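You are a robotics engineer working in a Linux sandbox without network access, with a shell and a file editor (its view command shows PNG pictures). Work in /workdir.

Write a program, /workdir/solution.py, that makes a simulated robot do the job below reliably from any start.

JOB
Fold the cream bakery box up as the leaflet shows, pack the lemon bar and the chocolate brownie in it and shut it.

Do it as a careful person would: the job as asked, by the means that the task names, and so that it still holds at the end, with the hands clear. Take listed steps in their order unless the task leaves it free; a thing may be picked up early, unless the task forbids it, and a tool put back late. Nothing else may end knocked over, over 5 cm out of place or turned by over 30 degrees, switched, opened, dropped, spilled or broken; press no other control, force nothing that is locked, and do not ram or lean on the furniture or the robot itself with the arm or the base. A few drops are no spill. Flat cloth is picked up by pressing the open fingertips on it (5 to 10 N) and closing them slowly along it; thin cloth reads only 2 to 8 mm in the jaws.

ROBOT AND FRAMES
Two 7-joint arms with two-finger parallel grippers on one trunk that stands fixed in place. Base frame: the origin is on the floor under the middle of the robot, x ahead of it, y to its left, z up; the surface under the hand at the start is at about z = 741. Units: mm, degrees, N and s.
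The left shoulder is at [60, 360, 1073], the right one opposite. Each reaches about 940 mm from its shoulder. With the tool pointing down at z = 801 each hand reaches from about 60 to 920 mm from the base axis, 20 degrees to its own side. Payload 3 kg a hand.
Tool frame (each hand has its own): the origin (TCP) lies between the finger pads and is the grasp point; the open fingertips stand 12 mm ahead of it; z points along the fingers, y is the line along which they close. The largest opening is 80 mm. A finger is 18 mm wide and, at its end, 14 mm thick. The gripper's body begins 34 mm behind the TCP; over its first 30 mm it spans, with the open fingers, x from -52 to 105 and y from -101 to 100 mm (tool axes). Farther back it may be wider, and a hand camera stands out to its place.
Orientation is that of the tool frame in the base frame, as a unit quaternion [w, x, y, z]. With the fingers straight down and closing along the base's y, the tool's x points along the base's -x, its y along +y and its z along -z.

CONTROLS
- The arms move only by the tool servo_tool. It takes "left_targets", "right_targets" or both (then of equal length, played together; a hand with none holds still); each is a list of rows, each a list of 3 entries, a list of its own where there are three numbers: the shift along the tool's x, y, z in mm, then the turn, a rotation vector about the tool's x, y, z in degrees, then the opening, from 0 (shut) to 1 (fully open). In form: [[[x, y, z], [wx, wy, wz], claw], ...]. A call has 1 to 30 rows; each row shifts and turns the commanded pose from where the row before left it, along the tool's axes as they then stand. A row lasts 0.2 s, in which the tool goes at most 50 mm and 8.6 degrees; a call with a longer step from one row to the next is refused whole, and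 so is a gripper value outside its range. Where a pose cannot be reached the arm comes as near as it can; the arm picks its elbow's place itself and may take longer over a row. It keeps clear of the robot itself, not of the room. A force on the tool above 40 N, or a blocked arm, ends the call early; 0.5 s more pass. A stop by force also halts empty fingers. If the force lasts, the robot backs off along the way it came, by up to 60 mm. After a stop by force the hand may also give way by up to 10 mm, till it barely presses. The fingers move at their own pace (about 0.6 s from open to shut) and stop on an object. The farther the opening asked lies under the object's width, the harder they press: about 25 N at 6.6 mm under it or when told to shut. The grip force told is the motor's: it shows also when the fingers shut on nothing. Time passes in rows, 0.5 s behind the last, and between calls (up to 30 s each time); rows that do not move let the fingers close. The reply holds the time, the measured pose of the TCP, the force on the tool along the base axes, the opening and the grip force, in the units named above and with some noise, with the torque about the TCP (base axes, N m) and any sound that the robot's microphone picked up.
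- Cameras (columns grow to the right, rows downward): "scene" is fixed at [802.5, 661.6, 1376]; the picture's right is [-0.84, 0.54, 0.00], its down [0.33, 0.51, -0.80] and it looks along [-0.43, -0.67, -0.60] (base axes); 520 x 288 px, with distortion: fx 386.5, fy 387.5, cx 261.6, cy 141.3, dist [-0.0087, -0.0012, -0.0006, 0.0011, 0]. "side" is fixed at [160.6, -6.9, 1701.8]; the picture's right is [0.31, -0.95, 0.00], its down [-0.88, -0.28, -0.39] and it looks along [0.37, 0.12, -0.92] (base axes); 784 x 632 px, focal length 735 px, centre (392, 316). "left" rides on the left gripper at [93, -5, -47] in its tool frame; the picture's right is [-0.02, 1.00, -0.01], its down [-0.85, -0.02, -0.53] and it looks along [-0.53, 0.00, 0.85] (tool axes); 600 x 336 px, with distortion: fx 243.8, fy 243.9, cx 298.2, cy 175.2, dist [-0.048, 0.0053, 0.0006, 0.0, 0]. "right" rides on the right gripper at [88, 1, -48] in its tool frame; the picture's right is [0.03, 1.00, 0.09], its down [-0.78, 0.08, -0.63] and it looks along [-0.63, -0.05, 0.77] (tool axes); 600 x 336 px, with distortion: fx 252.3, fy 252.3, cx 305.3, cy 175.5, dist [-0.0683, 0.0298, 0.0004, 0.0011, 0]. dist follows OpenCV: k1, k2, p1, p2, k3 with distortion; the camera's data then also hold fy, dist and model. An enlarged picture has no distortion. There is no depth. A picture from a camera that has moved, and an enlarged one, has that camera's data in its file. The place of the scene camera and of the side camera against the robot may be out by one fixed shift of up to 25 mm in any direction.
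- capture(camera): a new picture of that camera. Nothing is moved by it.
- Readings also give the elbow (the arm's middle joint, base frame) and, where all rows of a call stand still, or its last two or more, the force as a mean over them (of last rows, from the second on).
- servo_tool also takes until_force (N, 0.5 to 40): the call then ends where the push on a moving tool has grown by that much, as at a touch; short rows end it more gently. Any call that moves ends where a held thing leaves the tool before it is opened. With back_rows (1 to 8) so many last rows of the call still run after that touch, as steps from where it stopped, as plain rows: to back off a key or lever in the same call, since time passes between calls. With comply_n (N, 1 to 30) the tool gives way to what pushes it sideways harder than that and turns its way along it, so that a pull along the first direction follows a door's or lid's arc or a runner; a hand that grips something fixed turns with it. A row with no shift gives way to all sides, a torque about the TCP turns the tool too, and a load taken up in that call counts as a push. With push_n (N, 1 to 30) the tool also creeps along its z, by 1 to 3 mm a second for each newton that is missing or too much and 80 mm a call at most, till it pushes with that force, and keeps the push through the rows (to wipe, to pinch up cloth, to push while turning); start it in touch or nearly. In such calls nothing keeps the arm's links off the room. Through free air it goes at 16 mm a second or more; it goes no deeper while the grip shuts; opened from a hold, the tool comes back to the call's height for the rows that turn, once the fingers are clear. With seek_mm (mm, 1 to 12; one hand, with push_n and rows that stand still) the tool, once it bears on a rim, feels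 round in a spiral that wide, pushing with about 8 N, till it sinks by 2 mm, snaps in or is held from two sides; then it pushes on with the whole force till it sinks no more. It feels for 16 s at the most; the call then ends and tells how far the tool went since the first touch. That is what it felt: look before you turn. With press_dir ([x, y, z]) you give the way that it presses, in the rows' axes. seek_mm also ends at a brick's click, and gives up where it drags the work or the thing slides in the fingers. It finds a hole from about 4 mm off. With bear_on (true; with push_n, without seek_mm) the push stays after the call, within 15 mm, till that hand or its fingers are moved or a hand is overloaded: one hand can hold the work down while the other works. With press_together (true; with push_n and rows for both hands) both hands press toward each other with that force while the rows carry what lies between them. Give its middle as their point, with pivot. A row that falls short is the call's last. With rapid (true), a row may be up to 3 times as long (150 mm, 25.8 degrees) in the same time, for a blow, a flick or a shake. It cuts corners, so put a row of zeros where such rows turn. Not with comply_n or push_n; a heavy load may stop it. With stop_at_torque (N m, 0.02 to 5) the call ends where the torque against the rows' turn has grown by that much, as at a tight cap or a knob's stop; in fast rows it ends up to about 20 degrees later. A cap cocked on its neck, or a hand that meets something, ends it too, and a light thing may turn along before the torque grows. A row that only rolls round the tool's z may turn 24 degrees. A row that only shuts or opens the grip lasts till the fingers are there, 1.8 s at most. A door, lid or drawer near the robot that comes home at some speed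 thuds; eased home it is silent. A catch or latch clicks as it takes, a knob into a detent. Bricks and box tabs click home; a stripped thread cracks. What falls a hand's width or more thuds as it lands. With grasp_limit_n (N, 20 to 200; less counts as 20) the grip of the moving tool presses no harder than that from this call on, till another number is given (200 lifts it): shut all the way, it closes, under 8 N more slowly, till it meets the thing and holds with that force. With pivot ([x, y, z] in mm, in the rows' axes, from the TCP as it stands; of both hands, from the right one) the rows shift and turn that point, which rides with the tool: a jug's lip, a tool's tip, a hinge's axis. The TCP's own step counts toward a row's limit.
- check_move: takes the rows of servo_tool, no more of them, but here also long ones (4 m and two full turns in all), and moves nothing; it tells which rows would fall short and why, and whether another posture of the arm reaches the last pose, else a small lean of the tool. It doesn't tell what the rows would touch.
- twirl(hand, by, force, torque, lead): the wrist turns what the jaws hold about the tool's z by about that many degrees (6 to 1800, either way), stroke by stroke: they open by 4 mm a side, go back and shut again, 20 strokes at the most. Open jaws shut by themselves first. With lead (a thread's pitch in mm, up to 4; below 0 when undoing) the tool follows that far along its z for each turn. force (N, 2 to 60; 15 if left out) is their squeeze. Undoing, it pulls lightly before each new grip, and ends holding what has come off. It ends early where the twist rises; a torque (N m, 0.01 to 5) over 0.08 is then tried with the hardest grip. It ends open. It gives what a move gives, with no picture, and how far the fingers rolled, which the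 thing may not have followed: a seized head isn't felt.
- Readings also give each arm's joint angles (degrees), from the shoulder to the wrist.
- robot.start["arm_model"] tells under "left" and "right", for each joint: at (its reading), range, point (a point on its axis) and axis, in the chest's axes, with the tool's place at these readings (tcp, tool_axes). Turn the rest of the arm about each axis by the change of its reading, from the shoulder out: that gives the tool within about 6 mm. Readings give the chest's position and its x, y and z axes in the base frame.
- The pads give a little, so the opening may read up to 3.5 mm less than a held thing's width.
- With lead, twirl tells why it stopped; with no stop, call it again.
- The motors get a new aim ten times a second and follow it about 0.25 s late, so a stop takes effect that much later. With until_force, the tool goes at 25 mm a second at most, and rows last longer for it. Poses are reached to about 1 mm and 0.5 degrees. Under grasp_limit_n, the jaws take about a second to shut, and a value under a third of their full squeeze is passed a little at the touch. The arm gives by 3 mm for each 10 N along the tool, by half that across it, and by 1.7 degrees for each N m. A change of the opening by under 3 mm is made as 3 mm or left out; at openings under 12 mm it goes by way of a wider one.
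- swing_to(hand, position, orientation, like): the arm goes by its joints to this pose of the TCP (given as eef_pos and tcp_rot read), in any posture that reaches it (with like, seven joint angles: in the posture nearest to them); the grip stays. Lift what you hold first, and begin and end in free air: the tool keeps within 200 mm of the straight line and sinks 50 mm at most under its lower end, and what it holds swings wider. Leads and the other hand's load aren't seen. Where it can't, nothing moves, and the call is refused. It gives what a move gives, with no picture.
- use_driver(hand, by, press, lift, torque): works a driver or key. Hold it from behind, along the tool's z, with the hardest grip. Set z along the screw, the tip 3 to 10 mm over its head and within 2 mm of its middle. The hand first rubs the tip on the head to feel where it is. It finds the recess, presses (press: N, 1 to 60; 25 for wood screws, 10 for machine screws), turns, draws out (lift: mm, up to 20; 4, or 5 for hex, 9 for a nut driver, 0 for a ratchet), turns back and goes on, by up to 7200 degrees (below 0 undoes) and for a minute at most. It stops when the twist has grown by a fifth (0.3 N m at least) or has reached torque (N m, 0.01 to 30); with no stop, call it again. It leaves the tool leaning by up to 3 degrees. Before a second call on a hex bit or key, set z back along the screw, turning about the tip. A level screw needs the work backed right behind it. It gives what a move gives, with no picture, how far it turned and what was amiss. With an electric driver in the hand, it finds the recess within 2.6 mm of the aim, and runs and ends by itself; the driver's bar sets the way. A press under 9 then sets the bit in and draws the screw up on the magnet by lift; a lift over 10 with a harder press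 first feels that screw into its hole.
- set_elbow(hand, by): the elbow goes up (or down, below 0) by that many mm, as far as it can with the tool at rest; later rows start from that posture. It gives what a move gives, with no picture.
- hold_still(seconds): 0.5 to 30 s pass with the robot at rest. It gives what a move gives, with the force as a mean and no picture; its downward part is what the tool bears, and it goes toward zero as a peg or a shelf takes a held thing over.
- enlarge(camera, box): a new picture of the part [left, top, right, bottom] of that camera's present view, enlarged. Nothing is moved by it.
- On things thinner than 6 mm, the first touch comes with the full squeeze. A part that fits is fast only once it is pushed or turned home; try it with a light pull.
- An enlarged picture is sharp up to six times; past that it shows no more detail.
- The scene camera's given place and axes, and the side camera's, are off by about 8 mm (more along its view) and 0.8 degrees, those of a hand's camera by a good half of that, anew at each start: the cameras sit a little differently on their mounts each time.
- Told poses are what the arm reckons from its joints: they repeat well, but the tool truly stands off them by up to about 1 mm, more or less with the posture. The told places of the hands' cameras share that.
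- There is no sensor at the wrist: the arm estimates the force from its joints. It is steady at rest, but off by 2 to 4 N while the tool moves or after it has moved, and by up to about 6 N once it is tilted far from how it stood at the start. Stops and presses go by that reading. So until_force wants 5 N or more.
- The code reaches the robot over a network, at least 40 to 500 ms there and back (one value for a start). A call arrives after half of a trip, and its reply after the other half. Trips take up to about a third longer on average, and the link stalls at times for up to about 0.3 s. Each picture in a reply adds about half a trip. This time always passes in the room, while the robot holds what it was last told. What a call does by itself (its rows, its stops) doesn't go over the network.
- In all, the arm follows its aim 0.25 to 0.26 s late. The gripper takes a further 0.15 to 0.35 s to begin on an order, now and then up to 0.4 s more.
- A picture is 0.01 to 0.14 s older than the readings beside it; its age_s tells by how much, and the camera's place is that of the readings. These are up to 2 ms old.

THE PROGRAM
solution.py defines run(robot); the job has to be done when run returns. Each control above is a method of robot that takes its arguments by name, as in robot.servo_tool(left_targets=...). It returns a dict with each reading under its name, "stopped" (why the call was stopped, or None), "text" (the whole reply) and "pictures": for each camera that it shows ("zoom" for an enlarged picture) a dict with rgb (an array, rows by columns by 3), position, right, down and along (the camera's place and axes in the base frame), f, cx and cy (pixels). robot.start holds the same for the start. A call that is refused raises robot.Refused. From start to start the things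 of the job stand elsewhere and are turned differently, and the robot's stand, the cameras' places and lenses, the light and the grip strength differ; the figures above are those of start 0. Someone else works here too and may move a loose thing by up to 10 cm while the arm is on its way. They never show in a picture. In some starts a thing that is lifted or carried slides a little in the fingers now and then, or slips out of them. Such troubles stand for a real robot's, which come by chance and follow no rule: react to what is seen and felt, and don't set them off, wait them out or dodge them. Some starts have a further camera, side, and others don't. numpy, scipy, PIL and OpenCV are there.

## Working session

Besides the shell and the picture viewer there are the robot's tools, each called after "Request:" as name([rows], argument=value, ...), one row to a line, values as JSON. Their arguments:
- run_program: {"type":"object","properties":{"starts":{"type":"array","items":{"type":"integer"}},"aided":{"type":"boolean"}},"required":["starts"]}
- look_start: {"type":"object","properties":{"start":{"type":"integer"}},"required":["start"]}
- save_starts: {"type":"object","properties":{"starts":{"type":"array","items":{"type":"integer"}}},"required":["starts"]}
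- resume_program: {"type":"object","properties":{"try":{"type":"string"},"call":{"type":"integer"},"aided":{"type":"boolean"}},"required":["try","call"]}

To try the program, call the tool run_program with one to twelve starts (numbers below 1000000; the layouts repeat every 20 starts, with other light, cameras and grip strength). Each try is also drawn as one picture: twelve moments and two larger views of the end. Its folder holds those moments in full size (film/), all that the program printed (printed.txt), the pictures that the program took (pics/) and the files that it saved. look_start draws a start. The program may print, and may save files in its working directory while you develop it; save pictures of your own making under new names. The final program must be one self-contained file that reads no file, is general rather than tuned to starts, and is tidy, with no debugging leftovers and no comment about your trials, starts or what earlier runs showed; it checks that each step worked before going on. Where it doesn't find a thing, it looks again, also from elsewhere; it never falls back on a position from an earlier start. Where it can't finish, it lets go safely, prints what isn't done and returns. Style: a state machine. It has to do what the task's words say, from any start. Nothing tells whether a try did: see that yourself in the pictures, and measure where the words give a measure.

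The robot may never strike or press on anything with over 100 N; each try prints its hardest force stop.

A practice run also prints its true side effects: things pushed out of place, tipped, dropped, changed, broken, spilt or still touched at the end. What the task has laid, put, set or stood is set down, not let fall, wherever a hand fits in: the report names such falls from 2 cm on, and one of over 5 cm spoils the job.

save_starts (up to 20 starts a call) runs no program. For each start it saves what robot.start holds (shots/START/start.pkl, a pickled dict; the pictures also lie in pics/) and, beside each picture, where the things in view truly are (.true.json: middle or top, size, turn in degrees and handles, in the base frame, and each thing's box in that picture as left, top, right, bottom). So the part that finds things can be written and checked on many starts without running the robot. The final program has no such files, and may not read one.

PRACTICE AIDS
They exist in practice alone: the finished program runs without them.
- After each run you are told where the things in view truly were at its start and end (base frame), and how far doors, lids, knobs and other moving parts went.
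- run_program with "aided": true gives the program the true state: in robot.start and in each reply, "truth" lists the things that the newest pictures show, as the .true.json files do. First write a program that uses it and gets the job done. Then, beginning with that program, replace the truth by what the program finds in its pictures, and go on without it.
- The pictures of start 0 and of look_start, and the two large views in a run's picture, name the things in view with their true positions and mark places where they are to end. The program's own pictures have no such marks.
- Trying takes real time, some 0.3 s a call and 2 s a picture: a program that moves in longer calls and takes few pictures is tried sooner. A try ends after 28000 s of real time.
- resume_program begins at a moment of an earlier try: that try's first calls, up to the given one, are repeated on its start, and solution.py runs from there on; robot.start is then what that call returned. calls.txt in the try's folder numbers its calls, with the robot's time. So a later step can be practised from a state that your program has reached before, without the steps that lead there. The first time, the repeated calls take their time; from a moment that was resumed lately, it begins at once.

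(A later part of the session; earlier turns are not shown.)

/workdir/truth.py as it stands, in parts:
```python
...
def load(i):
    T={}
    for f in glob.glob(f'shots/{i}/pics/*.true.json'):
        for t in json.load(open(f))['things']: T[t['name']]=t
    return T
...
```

```bash
cd /workdir && cat prim.py
```

```text
inv=np.linalg.inv
YAW=lambda a:rot('z',a)@DOWN
SIDE={-1:('left',YAW(-90)),1:('right',YAW(90))}
OUT=np.array([0,54,12.]);MID=np.array([0,47,12.]);TIP=np.array([0,0,12.])
sin=lambda a:np.sin(np.radians(a));cos=lambda a:np.cos(np.radians(a))
def err(g,h,F): return F[:3,:3].T@(g.meas(h)-g.cmd[h])[:3,3]
def tipat(g,h,F,tip): return (inv(F)@g.meas(h)@[*tip,1])[:3]
def shifted(T,d): 
    T=T.copy();T[:3,3]+=d;return T
def rise(g,h,z=90):
    T=g.cmd[h].copy();T[2,3]=g.B[2,3]+12+z;g.go(h,T,step=20)
def land(g,h,T):
    for i in range(3):
        try: return g.go(h,T,step=0.7)
        except Bump: pass
def press(g,h,p,R,o,depth=8,surf=3,zt=90,f=1):
    R=R@rot('x',4*f)@rot('y',-4);tip=(9,f*(o/2+14),12)
    g.go(h,g.at([*p,zt],R,tip),g.at([*p,surf+3],R,tip),o=o,step=25)
    land(g,h,g.at([*p,surf-depth],R,tip))
def relocate(g):
    z=g.B[2,3];g.B=g.truebox();g.B[2,3]=z
J3={'left':5,'right':35}
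def elbow(g,h,j3=None):
    j3=j3 if j3 is not None else 5 if h=='left' else np.interp(np.hypot(*(g.cmd[h][:2,3]-[60,-360])),[340,480],[10,35]);q0=g.r[h+'_joint angles']
    if abs(q0[2]-j3)>8:
        q=posture(g.robot.start['arm_model'][h] if 'arm_model' in g.robot.start else pickle.load(open('/workdir/shots/0/start.pkl','rb'))['arm_model'][h],1 if h=='left' else -1,shifted(g.cmd[h],-np.array(g.r['chest position'])),j3)
        if q is not None: g.swing(h,g.cmd[h],like=q.tolist());log('   elbow',h,q0,g.r[h+'_joint angles'])
def hover(g,h,T,**kw): g.go(h,T,**kw);elbow(g,h)
def park(g,z=130):
    hover(g,'left',g.at([-150,150,z],YAW(-90)));hover(g,'right',g.at([150,-150,z],YAW(90)))
def drag(g,x,y,yaw,depth=4,step=3,vs=(100,-110)):
    B0=g.B;y0=np.degrees(np.arctan2(B0[1,0],B0[0,0]));pts={'left':(0,vs[0]),'right':(0,vs[1])}
    for h,a in zip(HANDS,(-90,90)): hover(g,h,g.at([*pts[h],120],YAW(a+yaw-y0),OUT),o=80)
    for h,a in zip(HANDS,(-90,90)): press(g,h,pts[h],YAW(a+yaw-y0),80,depth=depth)
    Bs=[pose(B0[:3,3]+s*np.array([x-B0[0,3],y-B0[1,3],0]),rot('z',y0+s*(yaw-y0))) for s in np.linspace(0,1,7)[1:]]
    both(g,{h:[shifted(g.cmd[h],((B-B0)@[*pts[h],0,1])[:3]) for B in Bs] for h in HANDS},step=step);g.show('dragged',*HANDS)
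    for h in HANDS: rise(g,h)
    relocate(g)
def both(g,Ts,o=None,step=30,turn=7,**kw):
    ps={h:g.path(h,T if isinstance(T,list) else [T],o,step,turn) for h,T in Ts.items()}
    return g.play(ps,**kw)
def edge_lift(g,h,hold,F,R,tip,L,o,top=65,creep=2,zt=90):
    "F: flap frame (x outward, origin on hinge line at table level); R in base frame"
    F=F.copy();R=R@rot('x',2*np.sign(tip[1]))@rot('y',1.5 if tip[0]<0 else -1.5)
    P=lambda x,z:pose((F@[x,0,z,1])[:3]-R@tip,R)
    g.go(h,P(L+6,zt),P(L+6,3.5),o=o,step=25)
    land(g,h,P(L+6,-1));F[2,3]+=tipat(g,h,F,tip)[2]
    hold()
    g.go(h,P(L+5,-1.2),P(L-4,-1.2),step=1.0)
    for i in range(3):
        e=err(g,h,F)[0]
        if e>2: break
        g.go(h,shifted(g.cmd[h],-F[:3,0]*(4.2-e)),step=1.0)
    g.show(f'edge e{e:.1f}',h)
    F[:3,3]+=F[:3,0]*(tipat(g,h,F,tip)[0]+0.5-L)
    g.go(h,*[P(L*cos(a)-4.5-creep*min(1,a/30),L*sin(a)-1.2) for a in np.linspace(0,42,15 if L<50 else 20)],step=5);g.show('lifted',h)
    F[:3,3]-=F[:3,0]*creep*0.5
    z0=max(1.5,L*sin(10)-8)
    g.go(h,P(L*cos(25),L*sin(25)-3),P(L+3,L*sin(12)),P(L+3,z0),step=8);g.show('seat',h)
    if top: g.go(h,*[P(L*cos(a)+1.5*sin(a)-np.interp(a,[10,50],[3,1]),max(z0,L*sin(a)-8)) for a in np.linspace(10,top,15)],step=5);g.show('raised',h)
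    log('   hinge',(inv(g.truebox())@F)[:3,3])
    return P,F
def overfold(g,h,P,L,a,dwell=10):
    r=L-6
    pt=lambda a:P(r*cos(a)+1.5*sin(a),1.5+r*sin(a)-1.5*cos(a))
    g.go(h,*[pt(a) for a in np.linspace(80,a,12)],step=2.5);g.hold(dwell);g.show(f'over{a}',h)
    g.go(h,*[pt(a) for a in np.linspace(a,95,8)],P(20,r),step=8);g.show('rest',h)
def side(g,sg,ang,v=0,hinge=81.5,L=43.1,dv=35,hu=15,dwell=10):
    h,R=SIDE[sg];k,Rk=SIDE[-sg]
    hover(g,h,g.at([sg*(hinge+L+6),v-sg*dv,110],R,OUT),o=80)
    hover(g,k,g.at([-sg*hu,v+sg*dv,110],Rk,OUT),o=80)
    hold=lambda:press(g,k,[-sg*hu,v+sg*(dv+9)],Rk,80,depth=9)
    F=g.B@pose([sg*hinge,v-sg*dv,0],rot('z',90-90*sg))
    P,F=edge_lift(g,h,hold,F,g.B[:3,:3]@R,OUT,L,80)
    overfold(g,h,P,L,ang,dwell)
    log(g.r['left_joint angles'],g.r['right_joint angles'])
    rise(g,h);rise(g,k)
def ear(g,sg,e,pinch=15,z=13):
    h,R=SIDE[sg];r=47 if e>0 else 41;k,Rk=SIDE[-sg];p=[-sg*60,sg*150] if sg==e else [-sg*35,sg*54]
    def P(x,y,o,z=z,t=0):
        "x: pad of the inner finger (inward), y: its near side"
        return g.at([sg*(81.5-x),e*(73.5+y+9),z],rot('y',sg*t)@R,(0,o/2,12)),o
    hover(g,h,P(-48,r,30,100,10),o=30)
    hover(g,k,g.at([*p,100],Rk,OUT),o=80);press(g,k,p,Rk,80,depth=8)
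    g.go(h,P(-48,r-5,30,t=10),step=20)
    g.go(h,P(-25,r,30,t=10),*[P(r*sin(a)-14,r*cos(a)+1.5*sin(a),30,z+a/15,t=10) for a in range(0,46,15)],step=6);g.show('ear45',h)
    g.go(h,*[P(r*sin(a)-14,r*cos(a)+1.5*sin(a),60,z+3) for a in range(60,91,15)],P(27,-15,60),step=5);g.show('ear120',h)
    g.go(h,P(27,-20,40),step=4);g.go(h,P(20,-33,24),P(pinch-1.5,-38,pinch),step=2.5);g.show('pinch',h)
    g.go(h,P(27,-15,55),P(27,15,60),P(27,15,60,90),step=15);g.show('ear rest',h)
    rise(g,k);g.go(h,P(-30,15,60,100));g.go(k,g.at([-sg*140,p[1],100],Rk))
def ears(g):
    for sg in (1,-1):
        for e in (1,-1): ear(g,sg,e);relocate(g)
def front(g):
    h='left';L=91.5
    hover(g,h,g.at([0,200,110],YAW(0)),o=14);hover(g,'right',g.at([54,-40,110],YAW(90)))
    hold=lambda:press(g,'right',[0,-50],YAW(90),80,depth=9)
    P,F=edge_lift(g,h,hold,g.B@pose([0,76.5,0],rot('z',90)),g.B[:3,:3]@YAW(0),np.array([0,-21,12.]),L,14,top=None,creep=2)
    def Q(x,z,o,t,back=0):
        "x,z: pad edge of the inner finger"
        R=F[:3,:3]@rot('y',t)@rot('z',-90)@DOWN
        return pose((F@[x,0,z,1])[:3]-R@[0,-o/2-back,12],R),o
    def E(f,k): return Q(43.5*cos(f)+48*cos(f+k)+1.5*sin(f+k)-1,1.5+43.5*sin(f)+48*sin(f+k)-8,14,0,14)
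    def C(f,k,o,t,r=39): return Q(43.5*cos(f)+r*cos(f+k)+1.5*sin(f+k)-1,1.5+43.5*sin(f)+r*sin(f+k)-1.5*cos(f+k),o,t,14)
    g.go(h,*[E(10+8*s,5+65*s) for s in np.linspace(0,1,12)],step=4);g.show('knee',h)
    for a,b in [(0,.5),(.5,1)]:
        g.go(h,*[C(20+68*s,70,14+30*s,18*s) for s in np.linspace(a,b,8)],step=3,turn=3);g.show('arc',h)
    for q in [(-30,49,40,18),(-32,44,37,15),(-31,36,35,12),(-28,26,31,6),(-26,17,28,0),(-25,10,26,0)]:
        g.go(h,Q(*q),step=2,turn=3);g.show(str(q),h)
        if q[1]==36: rise(g,'right');g.go('right',g.at([130,-130,110],YAW(90)))
    g.go(h,Q(-21,12,22,0),Q(-10.5,12.5,12,0),step=2);g.grip(h,0);g.show('shut',h)
    for t in (-6,6,-10,10,0):
        if g.r[h+'_grip_width']<11: break
        g.go(h,Q(-10.5,12.5,12,t)[0],turn=2);g.show(f'rock {t} {g.r[h+"_gripper_force"]}',h)
    if g.r[h+'_grip_width']>11: g.grip(h,0,grasp_limit_n=60);g.hold(1);g.show(f'hard {g.r[h+"_gripper_force"]}',h)
    g.grip(h,20);g.show('open',h);rise(g,h);rise(g,'right')
def flap(g,ang=176):
    h='right';R=YAW(180);tip=np.array([0,-21,12.])
    hover(g,h,g.at([35,-303,110],R,tip),o=14);hover(g,'left',g.at([-35,-170,110],YAW(0)),o=60)
    P,F=edge_lift(g,h,lambda:press(g,'left',[-44,-210],YAW(0),60,depth=9,f=-1),g.B@pose([35,-262.5,0],rot('z',-90)),g.B[:3,:3]@R,tip,33.8,14)
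    overfold(g,h,P,33.8,ang);rise(g,h);rise(g,'left');relocate(g)
def lidpt(B,L,s,n=0):
    return np.array([-76.5-42.8*cos(B)-s*cos(B+L)+n*sin(B+L),1.5+42.8*sin(B)+s*sin(B+L)+n*cos(B+L)])
def lidup(g):
    h='right'
    P=lambda B,n=22.5,u=77:g.at([u,*lidpt(B,0,96,n)],rot('x',15-B)@YAW(90),(0,0,0))
    hover(g,h,P(0,110,84),o=56);hover(g,'left',g.at([-60,72,110],YAW(-90),MID),o=80)
    press(g,'left',[-55,81],YAW(-90),80,depth=9,surf=46.5,zt=100)
    g.go(h,P(0,u=84),step=10);g.go(h,(P(0),24),step=1.5);g.grip(h,0);g.show('pinched',*HANDS)
    for a,b in[(0,30),(30,65)]:
        g.go(h,*[P(B) for B in np.linspace(a,b,12)],step=12);g.show(f'lift{b}',h)
    g.hold(3);g.go(h,*[P(B) for B in np.linspace(65,28,8)],step=20);g.grip(h,60);g.go(h,P(28,80));g.show('rest',h)
def lidshut(g):
    h='right';o=26
    def P(B,L,d=18):
        p=lidpt(B,L,143.2-d,-1.5) if B+L>=90 else lidpt(B,L,143.2,-1.5)-[0,d]
        return g.at([108,*p],YAW(90),(-24,o/2+14,-34))
    def palm(sg,L,u,t=14,dz=0): return g.at([sg*78,*(lidpt(90,L,144.7,-1.5)+[-4,dz])],rot('y',sg*t)@YAW(90*sg),(0,o/2+14+(u-78+49*sin(t))/cos(t),-37))
    pair=lambda L,u:{'left':palm(-1,L,u),h:palm(1,L,u)}
    T=P(22,0);back=-g.B[:3,1]*20
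    g.go(h,shifted(T,[0,0,120]),shifted(T,back+[0,0,80]),o=o,step=20);elbow(g,h,35);g.go(h,shifted(T,back),T,step=20)
    for q in[(30,2),(40,8),(50,10),(62,12),(75,14),(87,20),(90,34)]:
        g.go(h,P(*q),step=6,turn=3);g.show(str(q),h)
    g.go(h,P(90,36,0),palm(1,36,108,0),step=4);g.show('palm',h);g.go(h,palm(1,36,106),step=4,turn=3);g.show('tilt',h)
    rise(g,'left',70);g.go('left',(g.at([-160,72,90],YAW(-90)),o),palm(-1,36,160,dz=6),palm(-1,36,106,dz=4),step=15,turn=3);g.show('beside',*HANDS);log(g.r['left_joint angles'])
    for u in (92,80,75,71): both(g,pair(36,u),step=2);g.show('squeeze',*HANDS)
    g.cap('right');g.cap('left')
    for L in(44,52,60): both(g,pair(L,71),step=3);g.show(f'down{L}',*HANDS)
    both(g,pair(60,100),step=4);g.show('caught',*HANDS)
def tuck(g):
    h='right'
    both(g,{k:[shifted(g.cmd[k],g.B[:3,0]*sg*8+[0,0,15]),shifted(g.cmd[k],g.B[:3,0]*sg*40+[0,0,70])] for k,sg in zip(HANDS,(-1,1))},step=8);g.show('free');g.hold(20);g.show('20 s');relocate(g)
    S=lambda v,z:g.at([-45,v,z],rot('x',-30)@YAW(-90)@rot('x',3),(-9,47,12))
    Q=lambda L,dz=0:g.at([30,*(lidpt(90,L,115,-1.5)+[0,dz])],YAW(90)@rot('x',4)@rot('y',2),(-9,54,12))
    g.go('left',g.at([-110,110,90],YAW(-90),OUT),S(100,66),S(78,58),step=15,o=80);g.go('left',S(64,56),step=2);land(g,'left',S(64,49));g.show('horn',*HANDS)
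    g.go(h,Q(60,25),o=80,step=15);g.go(h,Q(68),step=4)
    for L in(74,81): g.go(h,Q(L),step=2);g.show(f'down{L}',*HANDS)
    g.go('left',S(66,58),S(110,80),g.at([-200,120,100],YAW(-90)),step=15)
    for L,z in((88,0),(90,0),(92,0),(92,-6),(90,0),(90,10),(90,80)): g.go(h,Q(L,z),step=2 if z<50 else 8);g.show(f'L{L} z{z}',h)
    for i in range(2): g.hold(30);g.show('later')
def rewing(g,sg,ang):
    h,R=SIDE[sg];k,Rk=SIDE[-sg];v=-203+sg*10
    hover(g,h,g.at([sg*100,v-sg*35,110],R,OUT),o=80);hover(g,k,g.at([-sg*15,v+sg*35,110],Rk,OUT),o=80)
    press(g,k,[-sg*15,v+sg*44],Rk,80,depth=7)
    P=lambda x,z:g.at([sg*(77+x),v-sg*35,z+.7],R@rot('x',2)@rot('y',-1.5),OUT)
    g.go(h,P(25,30));overfold(g,h,P,34.4,ang);rise(g,h);rise(g,k);relocate(g)
def lidflaps(g):
    for sg in (-1,1): side(g,sg,108,v=-203+sg*10,hinge=77,L=34.4,dwell=.5);relocate(g)
    g.go('right',g.at([100,-300,130],YAW(180)));flap(g,162)
def pack(g,name,u):
    h='left';b=g.truth[name];w=b['size'][1];by=np.degrees(np.arctan2(g.B[1,0],g.B[0,0]))-90
    yaw=(b['yaw']+150)%180-150;z0=b['foot_top_z'][0]
    A=lambda z:pose([*b['centre'][:2],z0+z+12],YAW(yaw))
    g.go(h,A(130),o=w+14);g.hold(1);f0=g.r[h+'_force'][2];g.go(h,A(8),step=12)
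    g.grip(h,w+6)
    for d in np.arange(-1,-4,-.5):
        g.grip(h,w+d);g.hold(.6);log(name,w,d,g.r[h+'_grip_width'],g.r[h+'_gripper_force'],g.r[h+'_force'])
        if g.r[h+'_gripper_force']>2.5: break
        g.grip(h,w+d+3.5)
    g.go(h,A(130),step=10);g.hold(1);log('weight',g.r[h+'_force'][2]-f0,g.r[h+'_gripper_force'],g.truth[name])
    g.go(h,g.at([u,-2,120],YAW(-90)),step=15,turn=5);g.go(h,g.at([u,-2,12.5],YAW(-90)),step=6);g.show('placed',h)
    g.grip(h,w+4);rise(g,h);g.cap('left');log(g.truth[name])
```

```bash
cd /workdir; cat cam.py truth.py; cat last.sh l2.sh; cat e9.py
```

```text
import json,cv2,numpy as np
def loadpic(p):
    c=json.load(open(p+'.json')); c={k:(np.array(v) if isinstance(v,list) else v) for k,v in c.items()}
    c['rgb']=cv2.imread(p+'.png')[:,:,::-1].copy(); return c
def project(c,P):
    d=np.asarray(P,float)-c['position']; z=d@c['along']; x=d@c['right']/z; y=d@c['down']/z
    if c.get('dist') is not None:
        k1,k2,p1,p2,k3=c['dist']; r=x*x+y*y; g=1+k1*r+k2*r*r+k3*r**3
        x,y=x*g+2*p1*x*y+p2*(r+2*x*x),y*g+p1*(r+2*y*y)+2*p2*x*y
    return np.stack([c['cx']+c['f']*x,c['cy']+c.get('fy',c['f'])*y],-1)
def rect(c,o,ex,ey,xr,yr,s):
    X,Y=np.meshgrid(np.arange(xr[0],xr[1],s),np.arange(yr[0],yr[1],s))
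    P=np.asarray(o)+X[...,None]*ex+Y[...,None]*ey
    uv=project(c,P).astype(np.float32)
    return cv2.remap(c['rgb'],uv[...,0],uv[...,1],cv2.INTER_CUBIC)
import json,glob,numpy as np
def load(i):
    T={}
    for f in glob.glob(f'shots/{i}/pics/*.true.json'):
        for t in json.load(open(f))['things']: T[t['name']]=t
    return T
if __name__=='__main__':
  names=set()
  for i in range(20):
    T=load(i); names|=set(T)
    b=T['cream bakery box']
    print(i,b['centre'],b['size'],b['yaw'],b['foot_top_z'],'|',T['serving board']['centre'],T['serving board']['yaw'],'|',*[ (T[n]['centre'][:2],T[n]['size'],T[n]['yaw']) for n in('lemon bar','chocolate brownie')])
  print(names)
  for i in range(20):
    T=load(i);b=T['cream bakery box'];a=np.radians(b['yaw']+180);R=np.array([[np.cos(a),np.sin(a)],[-np.sin(a),np.cos(a)]])
    f=lambda n,k:np.round(R@(np.array(T['cream bakery box '+n][k][:2])-b['centre'][:2])).astype(int)
    print(i,b['size'],f('left side','pivot'),f('left side','centre'),f('front wall','pivot'),f('front wall','centre'),f('back wall','pivot'),f('lid','pivot'),f('lid flap','pivot'),f('lid flap','centre'),f('left lid wing','pivot'),f('left lid wing','centre'),f('left front ear','pivot'),f('left front ear','centre'),f('left back ear','pivot'),f('left back ear','centre'))
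cat $(ls -d /workdir/runs/* | tail -1)/log.txt
cat $(ls -d /workdir/runs/* | tail -1)/log.txt | sed -E 's/(Ls|Rs|Rfe|Lfe|T|I|F)=[0-9]+ //g' | cut -c1-260
def run(robot):
    g=Rig(robot);V=[]
    def view(h):
        c=dict(g.cap(h));c['tool']=g.meas(h);c['hand']=h;V.append(c)
    both(g,{'left':pose([450,170,1130],rot('y',20)@DOWN),'right':pose([450,-250,1130],rot('y',20)@DOWN)})
    view('left');view('right')
    pickle.dump((V,g.truth),open('views.pkl','wb'))
```

```bash
cd /workdir && python3 -c "
import pickle,cv2,numpy as np
ims=[]
for s in (2,8):
    V,T=pickle.load(open(f'runs/054_start{s}/views.pkl','rb'))
    ims.append(np.hstack([v['rgb'] for v in V]))
    if s==2:
        print({k:v for k,v in V[0].items() if k!='rgb'})
        for k,v in T.items(): print(k,v)
cv2.imwrite('v/b.png',np.vstack(ims)[:,:,::-1])
for i in range(20):
    s=pickle.load(open(f'shots/{i}/start.pkl','rb'))
    print(i,[(k,c['rgb'].shape[:2],round(c['f']),np.round(c['position']).astype(int).tolist()) for k,c in s['pictures'].items() if k in('scene','side')], s['pictures']['left']['rgb'].shape)
" | cut -c1-330
```

```text
{'position': array([ 386.4,  170.2, 1201.9]), 'right': array([ 0.0754,  0.997 , -0.02  ]), 'down': array([ 0.972 , -0.069 ,  0.2246]), 'along': array([ 0.2226, -0.0365, -0.9743]), 'f': 203.8, 'cx': 296.7, 'cy': 162.3, 'fy': 204.8, 'dist': array([-0.0122,  0.0055,  0.0011, -0.0011,  0.    ]), 'model': 'radial', 'age_s': 0.029, 't
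         4.50000000e+02],
       [-4.62884708e-03,  9.99983997e-01,  3.25259522e-03,
         1.69900000e+02],
       [ 3.38894018e-01,  4.62884708e-03, -9.40813169e-01,
         1.12990000e+03],
       [ 0.00000000e+00,  0.00000000e+00,  0.00000000e+00,
         1.00000000e+00]]), 'hand': 'left'}
cream bakery box {'name': 'cream bakery box', 'centre': [545.0, 0.0, 743.0], 'size': [163.0, 153.0, 3.0], 'yaw': -157.0, 'tilt': 0, 'foot_top_z': [741.0, 744.0]}
lemon bar {'name': 'lemon bar', 'centre': [559.0, 285.0, 764.0], 'size': [96.0, 46.0, 26.0], 'yaw': 97.0, 'tilt': 0, 'foot_top_z': [751.0, 777.0]}
inside {'name': 'cream bakery box inside', 'top': [545.0, -1.0, 744.0], 'size': [136.0, 116.0], 'yaw': -157.0}
chocolate brownie {'name': 'chocolate brownie', 'centre': [647.0, 271.0, 764.0], 'size': [96.0, 46.0, 26.0], 'yaw': 80.0, 'tilt': 0, 'foot_top_z': [751.0, 777.0]}
serving board {'name': 'serving board', 'centre': [595.0, 283.0, 746.0], 'size': [132.0, 187.0, 10.0], 'yaw': -96.0, 'tilt': 0, 'foot_top_z': [741.0, 751.0]}
inner wall {'name': 'cream bakery box inner wall', 'centre': [487.0, 136.0, 743.0], 'handles': [[482.0, 148.0, 743.0]], 'moves': 'turns', 'axis': [0.92, 0.39, 0.0], 'pivot': [496.0, 117.0, 743.0], 'now': 0.0, 'shut_open': [90.0, 0.0]}
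wall top {'name': 'cream bakery box wall top', 'centre': [497.0, 114.0, 743.0], 'moves': 'turns', 'axis': [0.92, 0.39, 0.0], 'pivot': [498.0, 110.0, 743.0], 'now': -0.0, 'shut_open': [90.0, 0.0]}
front wall {'name': 'cream bakery box front wall', 'centre': [507.0, 91.0, 743.0], 'moves': 'turns', 'axis': [0.92, 0.39, 0.0], 'pivot': [515.0, 71.0, 743.0], 'now': -0.0, 'shut_open': [90.0, 0.0]}
right back ear {'name': 'cream bakery box right back ear', 'centre': [488.0, -130.0, 743.0], 'handles': [[499.0, -145.0, 743.0]], 'moves': 'turns', 'axis': [-0.92, -0.39, 0.0], 'pivot': [478.0, -108.0, 743.0], 'now': 0.0, 'shut_open': [90.0, 0.0]}
left front ear {'name': 'cream bakery box left front ear', 'centre': [601.0, 133.0, 743.0], 'handles': [[584.0, 148.0, 743.0]], 'moves': 'turns', 'axis': [0.92, 0.39, 0.0], 'pivot': [612.0, 108.0, 743.0], 'now': -0.0, 'shut_open': [90.0, 0.0]}
right front ear {'name': 'cream bakery box right front ear', 'centre': [411.0, 53.0, 743.0], 'handles': [[407.0, 73.0, 743.0]], 'moves': 'turns', 'axis': [0.92, 0.39, 0.0], 'pivot': [421.0, 27.0, 743.0], 'now': -0.0, 'shut_open': [90.0, 0.0]}
back wall {'name': 'cream bakery box back wall', 'centre': [583.0, -90.0, 743.0], 'moves': 'turns', 'axis': [-0.92, -0.39, 0.0], 'pivot': [574.0, -70.0, 743.0], 'now': -0.0, 'shut_open': [90.0, 0.0]}
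right lid wing {'name': 'cream bakery box right lid wing', 'centre': [534.0, -215.0, 743.0], 'handles': [[528.0, -228.0, 743.0]], 'moves': 'turns', 'axis': [-0.39, 0.92, 0.0], 'pivot': [548.0, -206.0, 743.0], 'now': 0.0, 'shut_open': [90.0, 0.0]}
lid {'name': 'cream bakery box lid', 'centre': [619.0, -176.0, 743.0], 'moves': 'turns', 'axis': [-0.92, -0.39, 0.0], 'pivot': [591.0, -110.0, 743.0], 'now': 0.0, 'shut_open': [90.0, 0.0]}
right side {'name': 'cream bakery box right side', 'centre': [450.0, -40.0, 743.0], 'moves': 'turns', 'axis': [-0.39, 0.92, 0.0], 'pivot': [470.0, -32.0, 743.0], 'now': 0.0, 'shut_open': [90.0, 0.0]}
left back ear {'name': 'cream bakery box left back ear', 'centre': [677.0, -50.0, 743.0], 'handles': [[676.0, -70.0, 743.0]], 'moves': 'turns', 'axis': [-0.92, -0.39, 0.0], 'pivot': [669.0, -27.0, 743.0], 'now': 0.0, 'shut_open': [90.0, 0.0]}
lid flap {'name': 'cream bakery box lid flap', 'centre': [653.0, -258.0, 743.0], 'handles': [[657.0, -267.0, 743.0]], 'moves': 'turns', 'axis': [-0.92, -0.39, 0.0], 'pivot': [647.0, -242.0, 743.0], 'now': 0.0, 'shut_open': [90.0, 0.0]}
0 [('scene', (288, 520), 386, [802, 662, 1376]), ('side', (632, 784), 735, [161, -7, 1702])] (336, 600, 3)
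1 [('scene', (288, 520), 318, [269, -626, 1401]), ('side', (632, 784), 766, [950, 476, 1401])] (336, 600, 3)
2 [('scene', (288, 520), 386, [22, -873, 1498]), ('side', (632, 784), 868, [355, -1342, 1696])] (336, 600, 3)
3 [('scene', (288, 520), 276, [950, -468, 1493]), ('side', (632, 784), 705, [307, 18, 1734])] (336, 600, 3)
4 [('scene', (288, 520), 402, [432, -968, 1732]), ('side', (632, 784), 726, [788, 453, 1488])] (336, 600, 3)
5 [('scene', (288, 520), 390, [-207, -926, 1516]), ('side', (632, 784), 868, [-716, -1522, 1958])] (336, 600, 3)
6 [('scene', (288, 520), 390, [-6, -877, 1682]), ('side', (632, 784), 868, [-395, -1436, 2270])] (336, 600, 3)
7 [('scene', (288, 520), 338, [30, -612, 1362]), ('side', (632, 784), 700, [900, 627, 1364])] (336, 600, 3)
8 [('scene', (288, 520), 410, [208, -735, 1376]), ('side', (632, 784), 751, [684, 593, 1374])] (336, 600, 3)
9 [('scene', (288, 520), 268, [309, -616, 1549]), ('side', (632, 784), 868, [82, -1288, 1883])] (336, 600, 3)
10 [('scene', (288, 520), 329, [376, -807, 1417]), ('side', (632, 784), 868, [-199, -1205, 1869])] (336, 600, 3)
11 [('scene', (288, 520), 390, [-67, 258, 1493]), ('side', (632, 784), 868, [-481, 638, 1991])] (336, 600, 3)
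12 [('scene', (288, 520), 299, [575, -661, 1544]), ('side', (632, 784), 839, [978, 319, 1545])] (336, 600, 3)
13 [('scene', (288, 520), 308, [59, -615, 1330]), ('side', (632, 784), 751, [86, 541, 1331])] (336, 600, 3)
14 [('scene', (288, 520), 355, [564, 411, 1627]), ('side', (632, 784), 655, [825, -598, 1593])] (336, 600, 3)
15 [('scene', (288, 520), 300, [220, -623, 1428]), ('side', (632, 784), 868, [1073, -630, 1657])] (336, 600, 3)
16 [('scene', (288, 520), 290, [457, -656, 1482]), ('side', (632, 784), 817, [1007, 115, 1547])] (336, 600, 3)
17 [('scene', (288, 520), 309, [172, -684, 1373]), ('side', (632, 784), 868, [-86, -1246, 1797])] (336, 600, 3)
18 [('scene', (288, 520), 375, [342, -859, 1354]), ('side', (632, 784), 868, [137, -1472, 1734])] (336, 600, 3)
19 [('scene', (288, 520), 278, [520, -608, 1537]), ('side', (632, 784), 868, [250, -1186, 1182])] (336, 600, 3)
```

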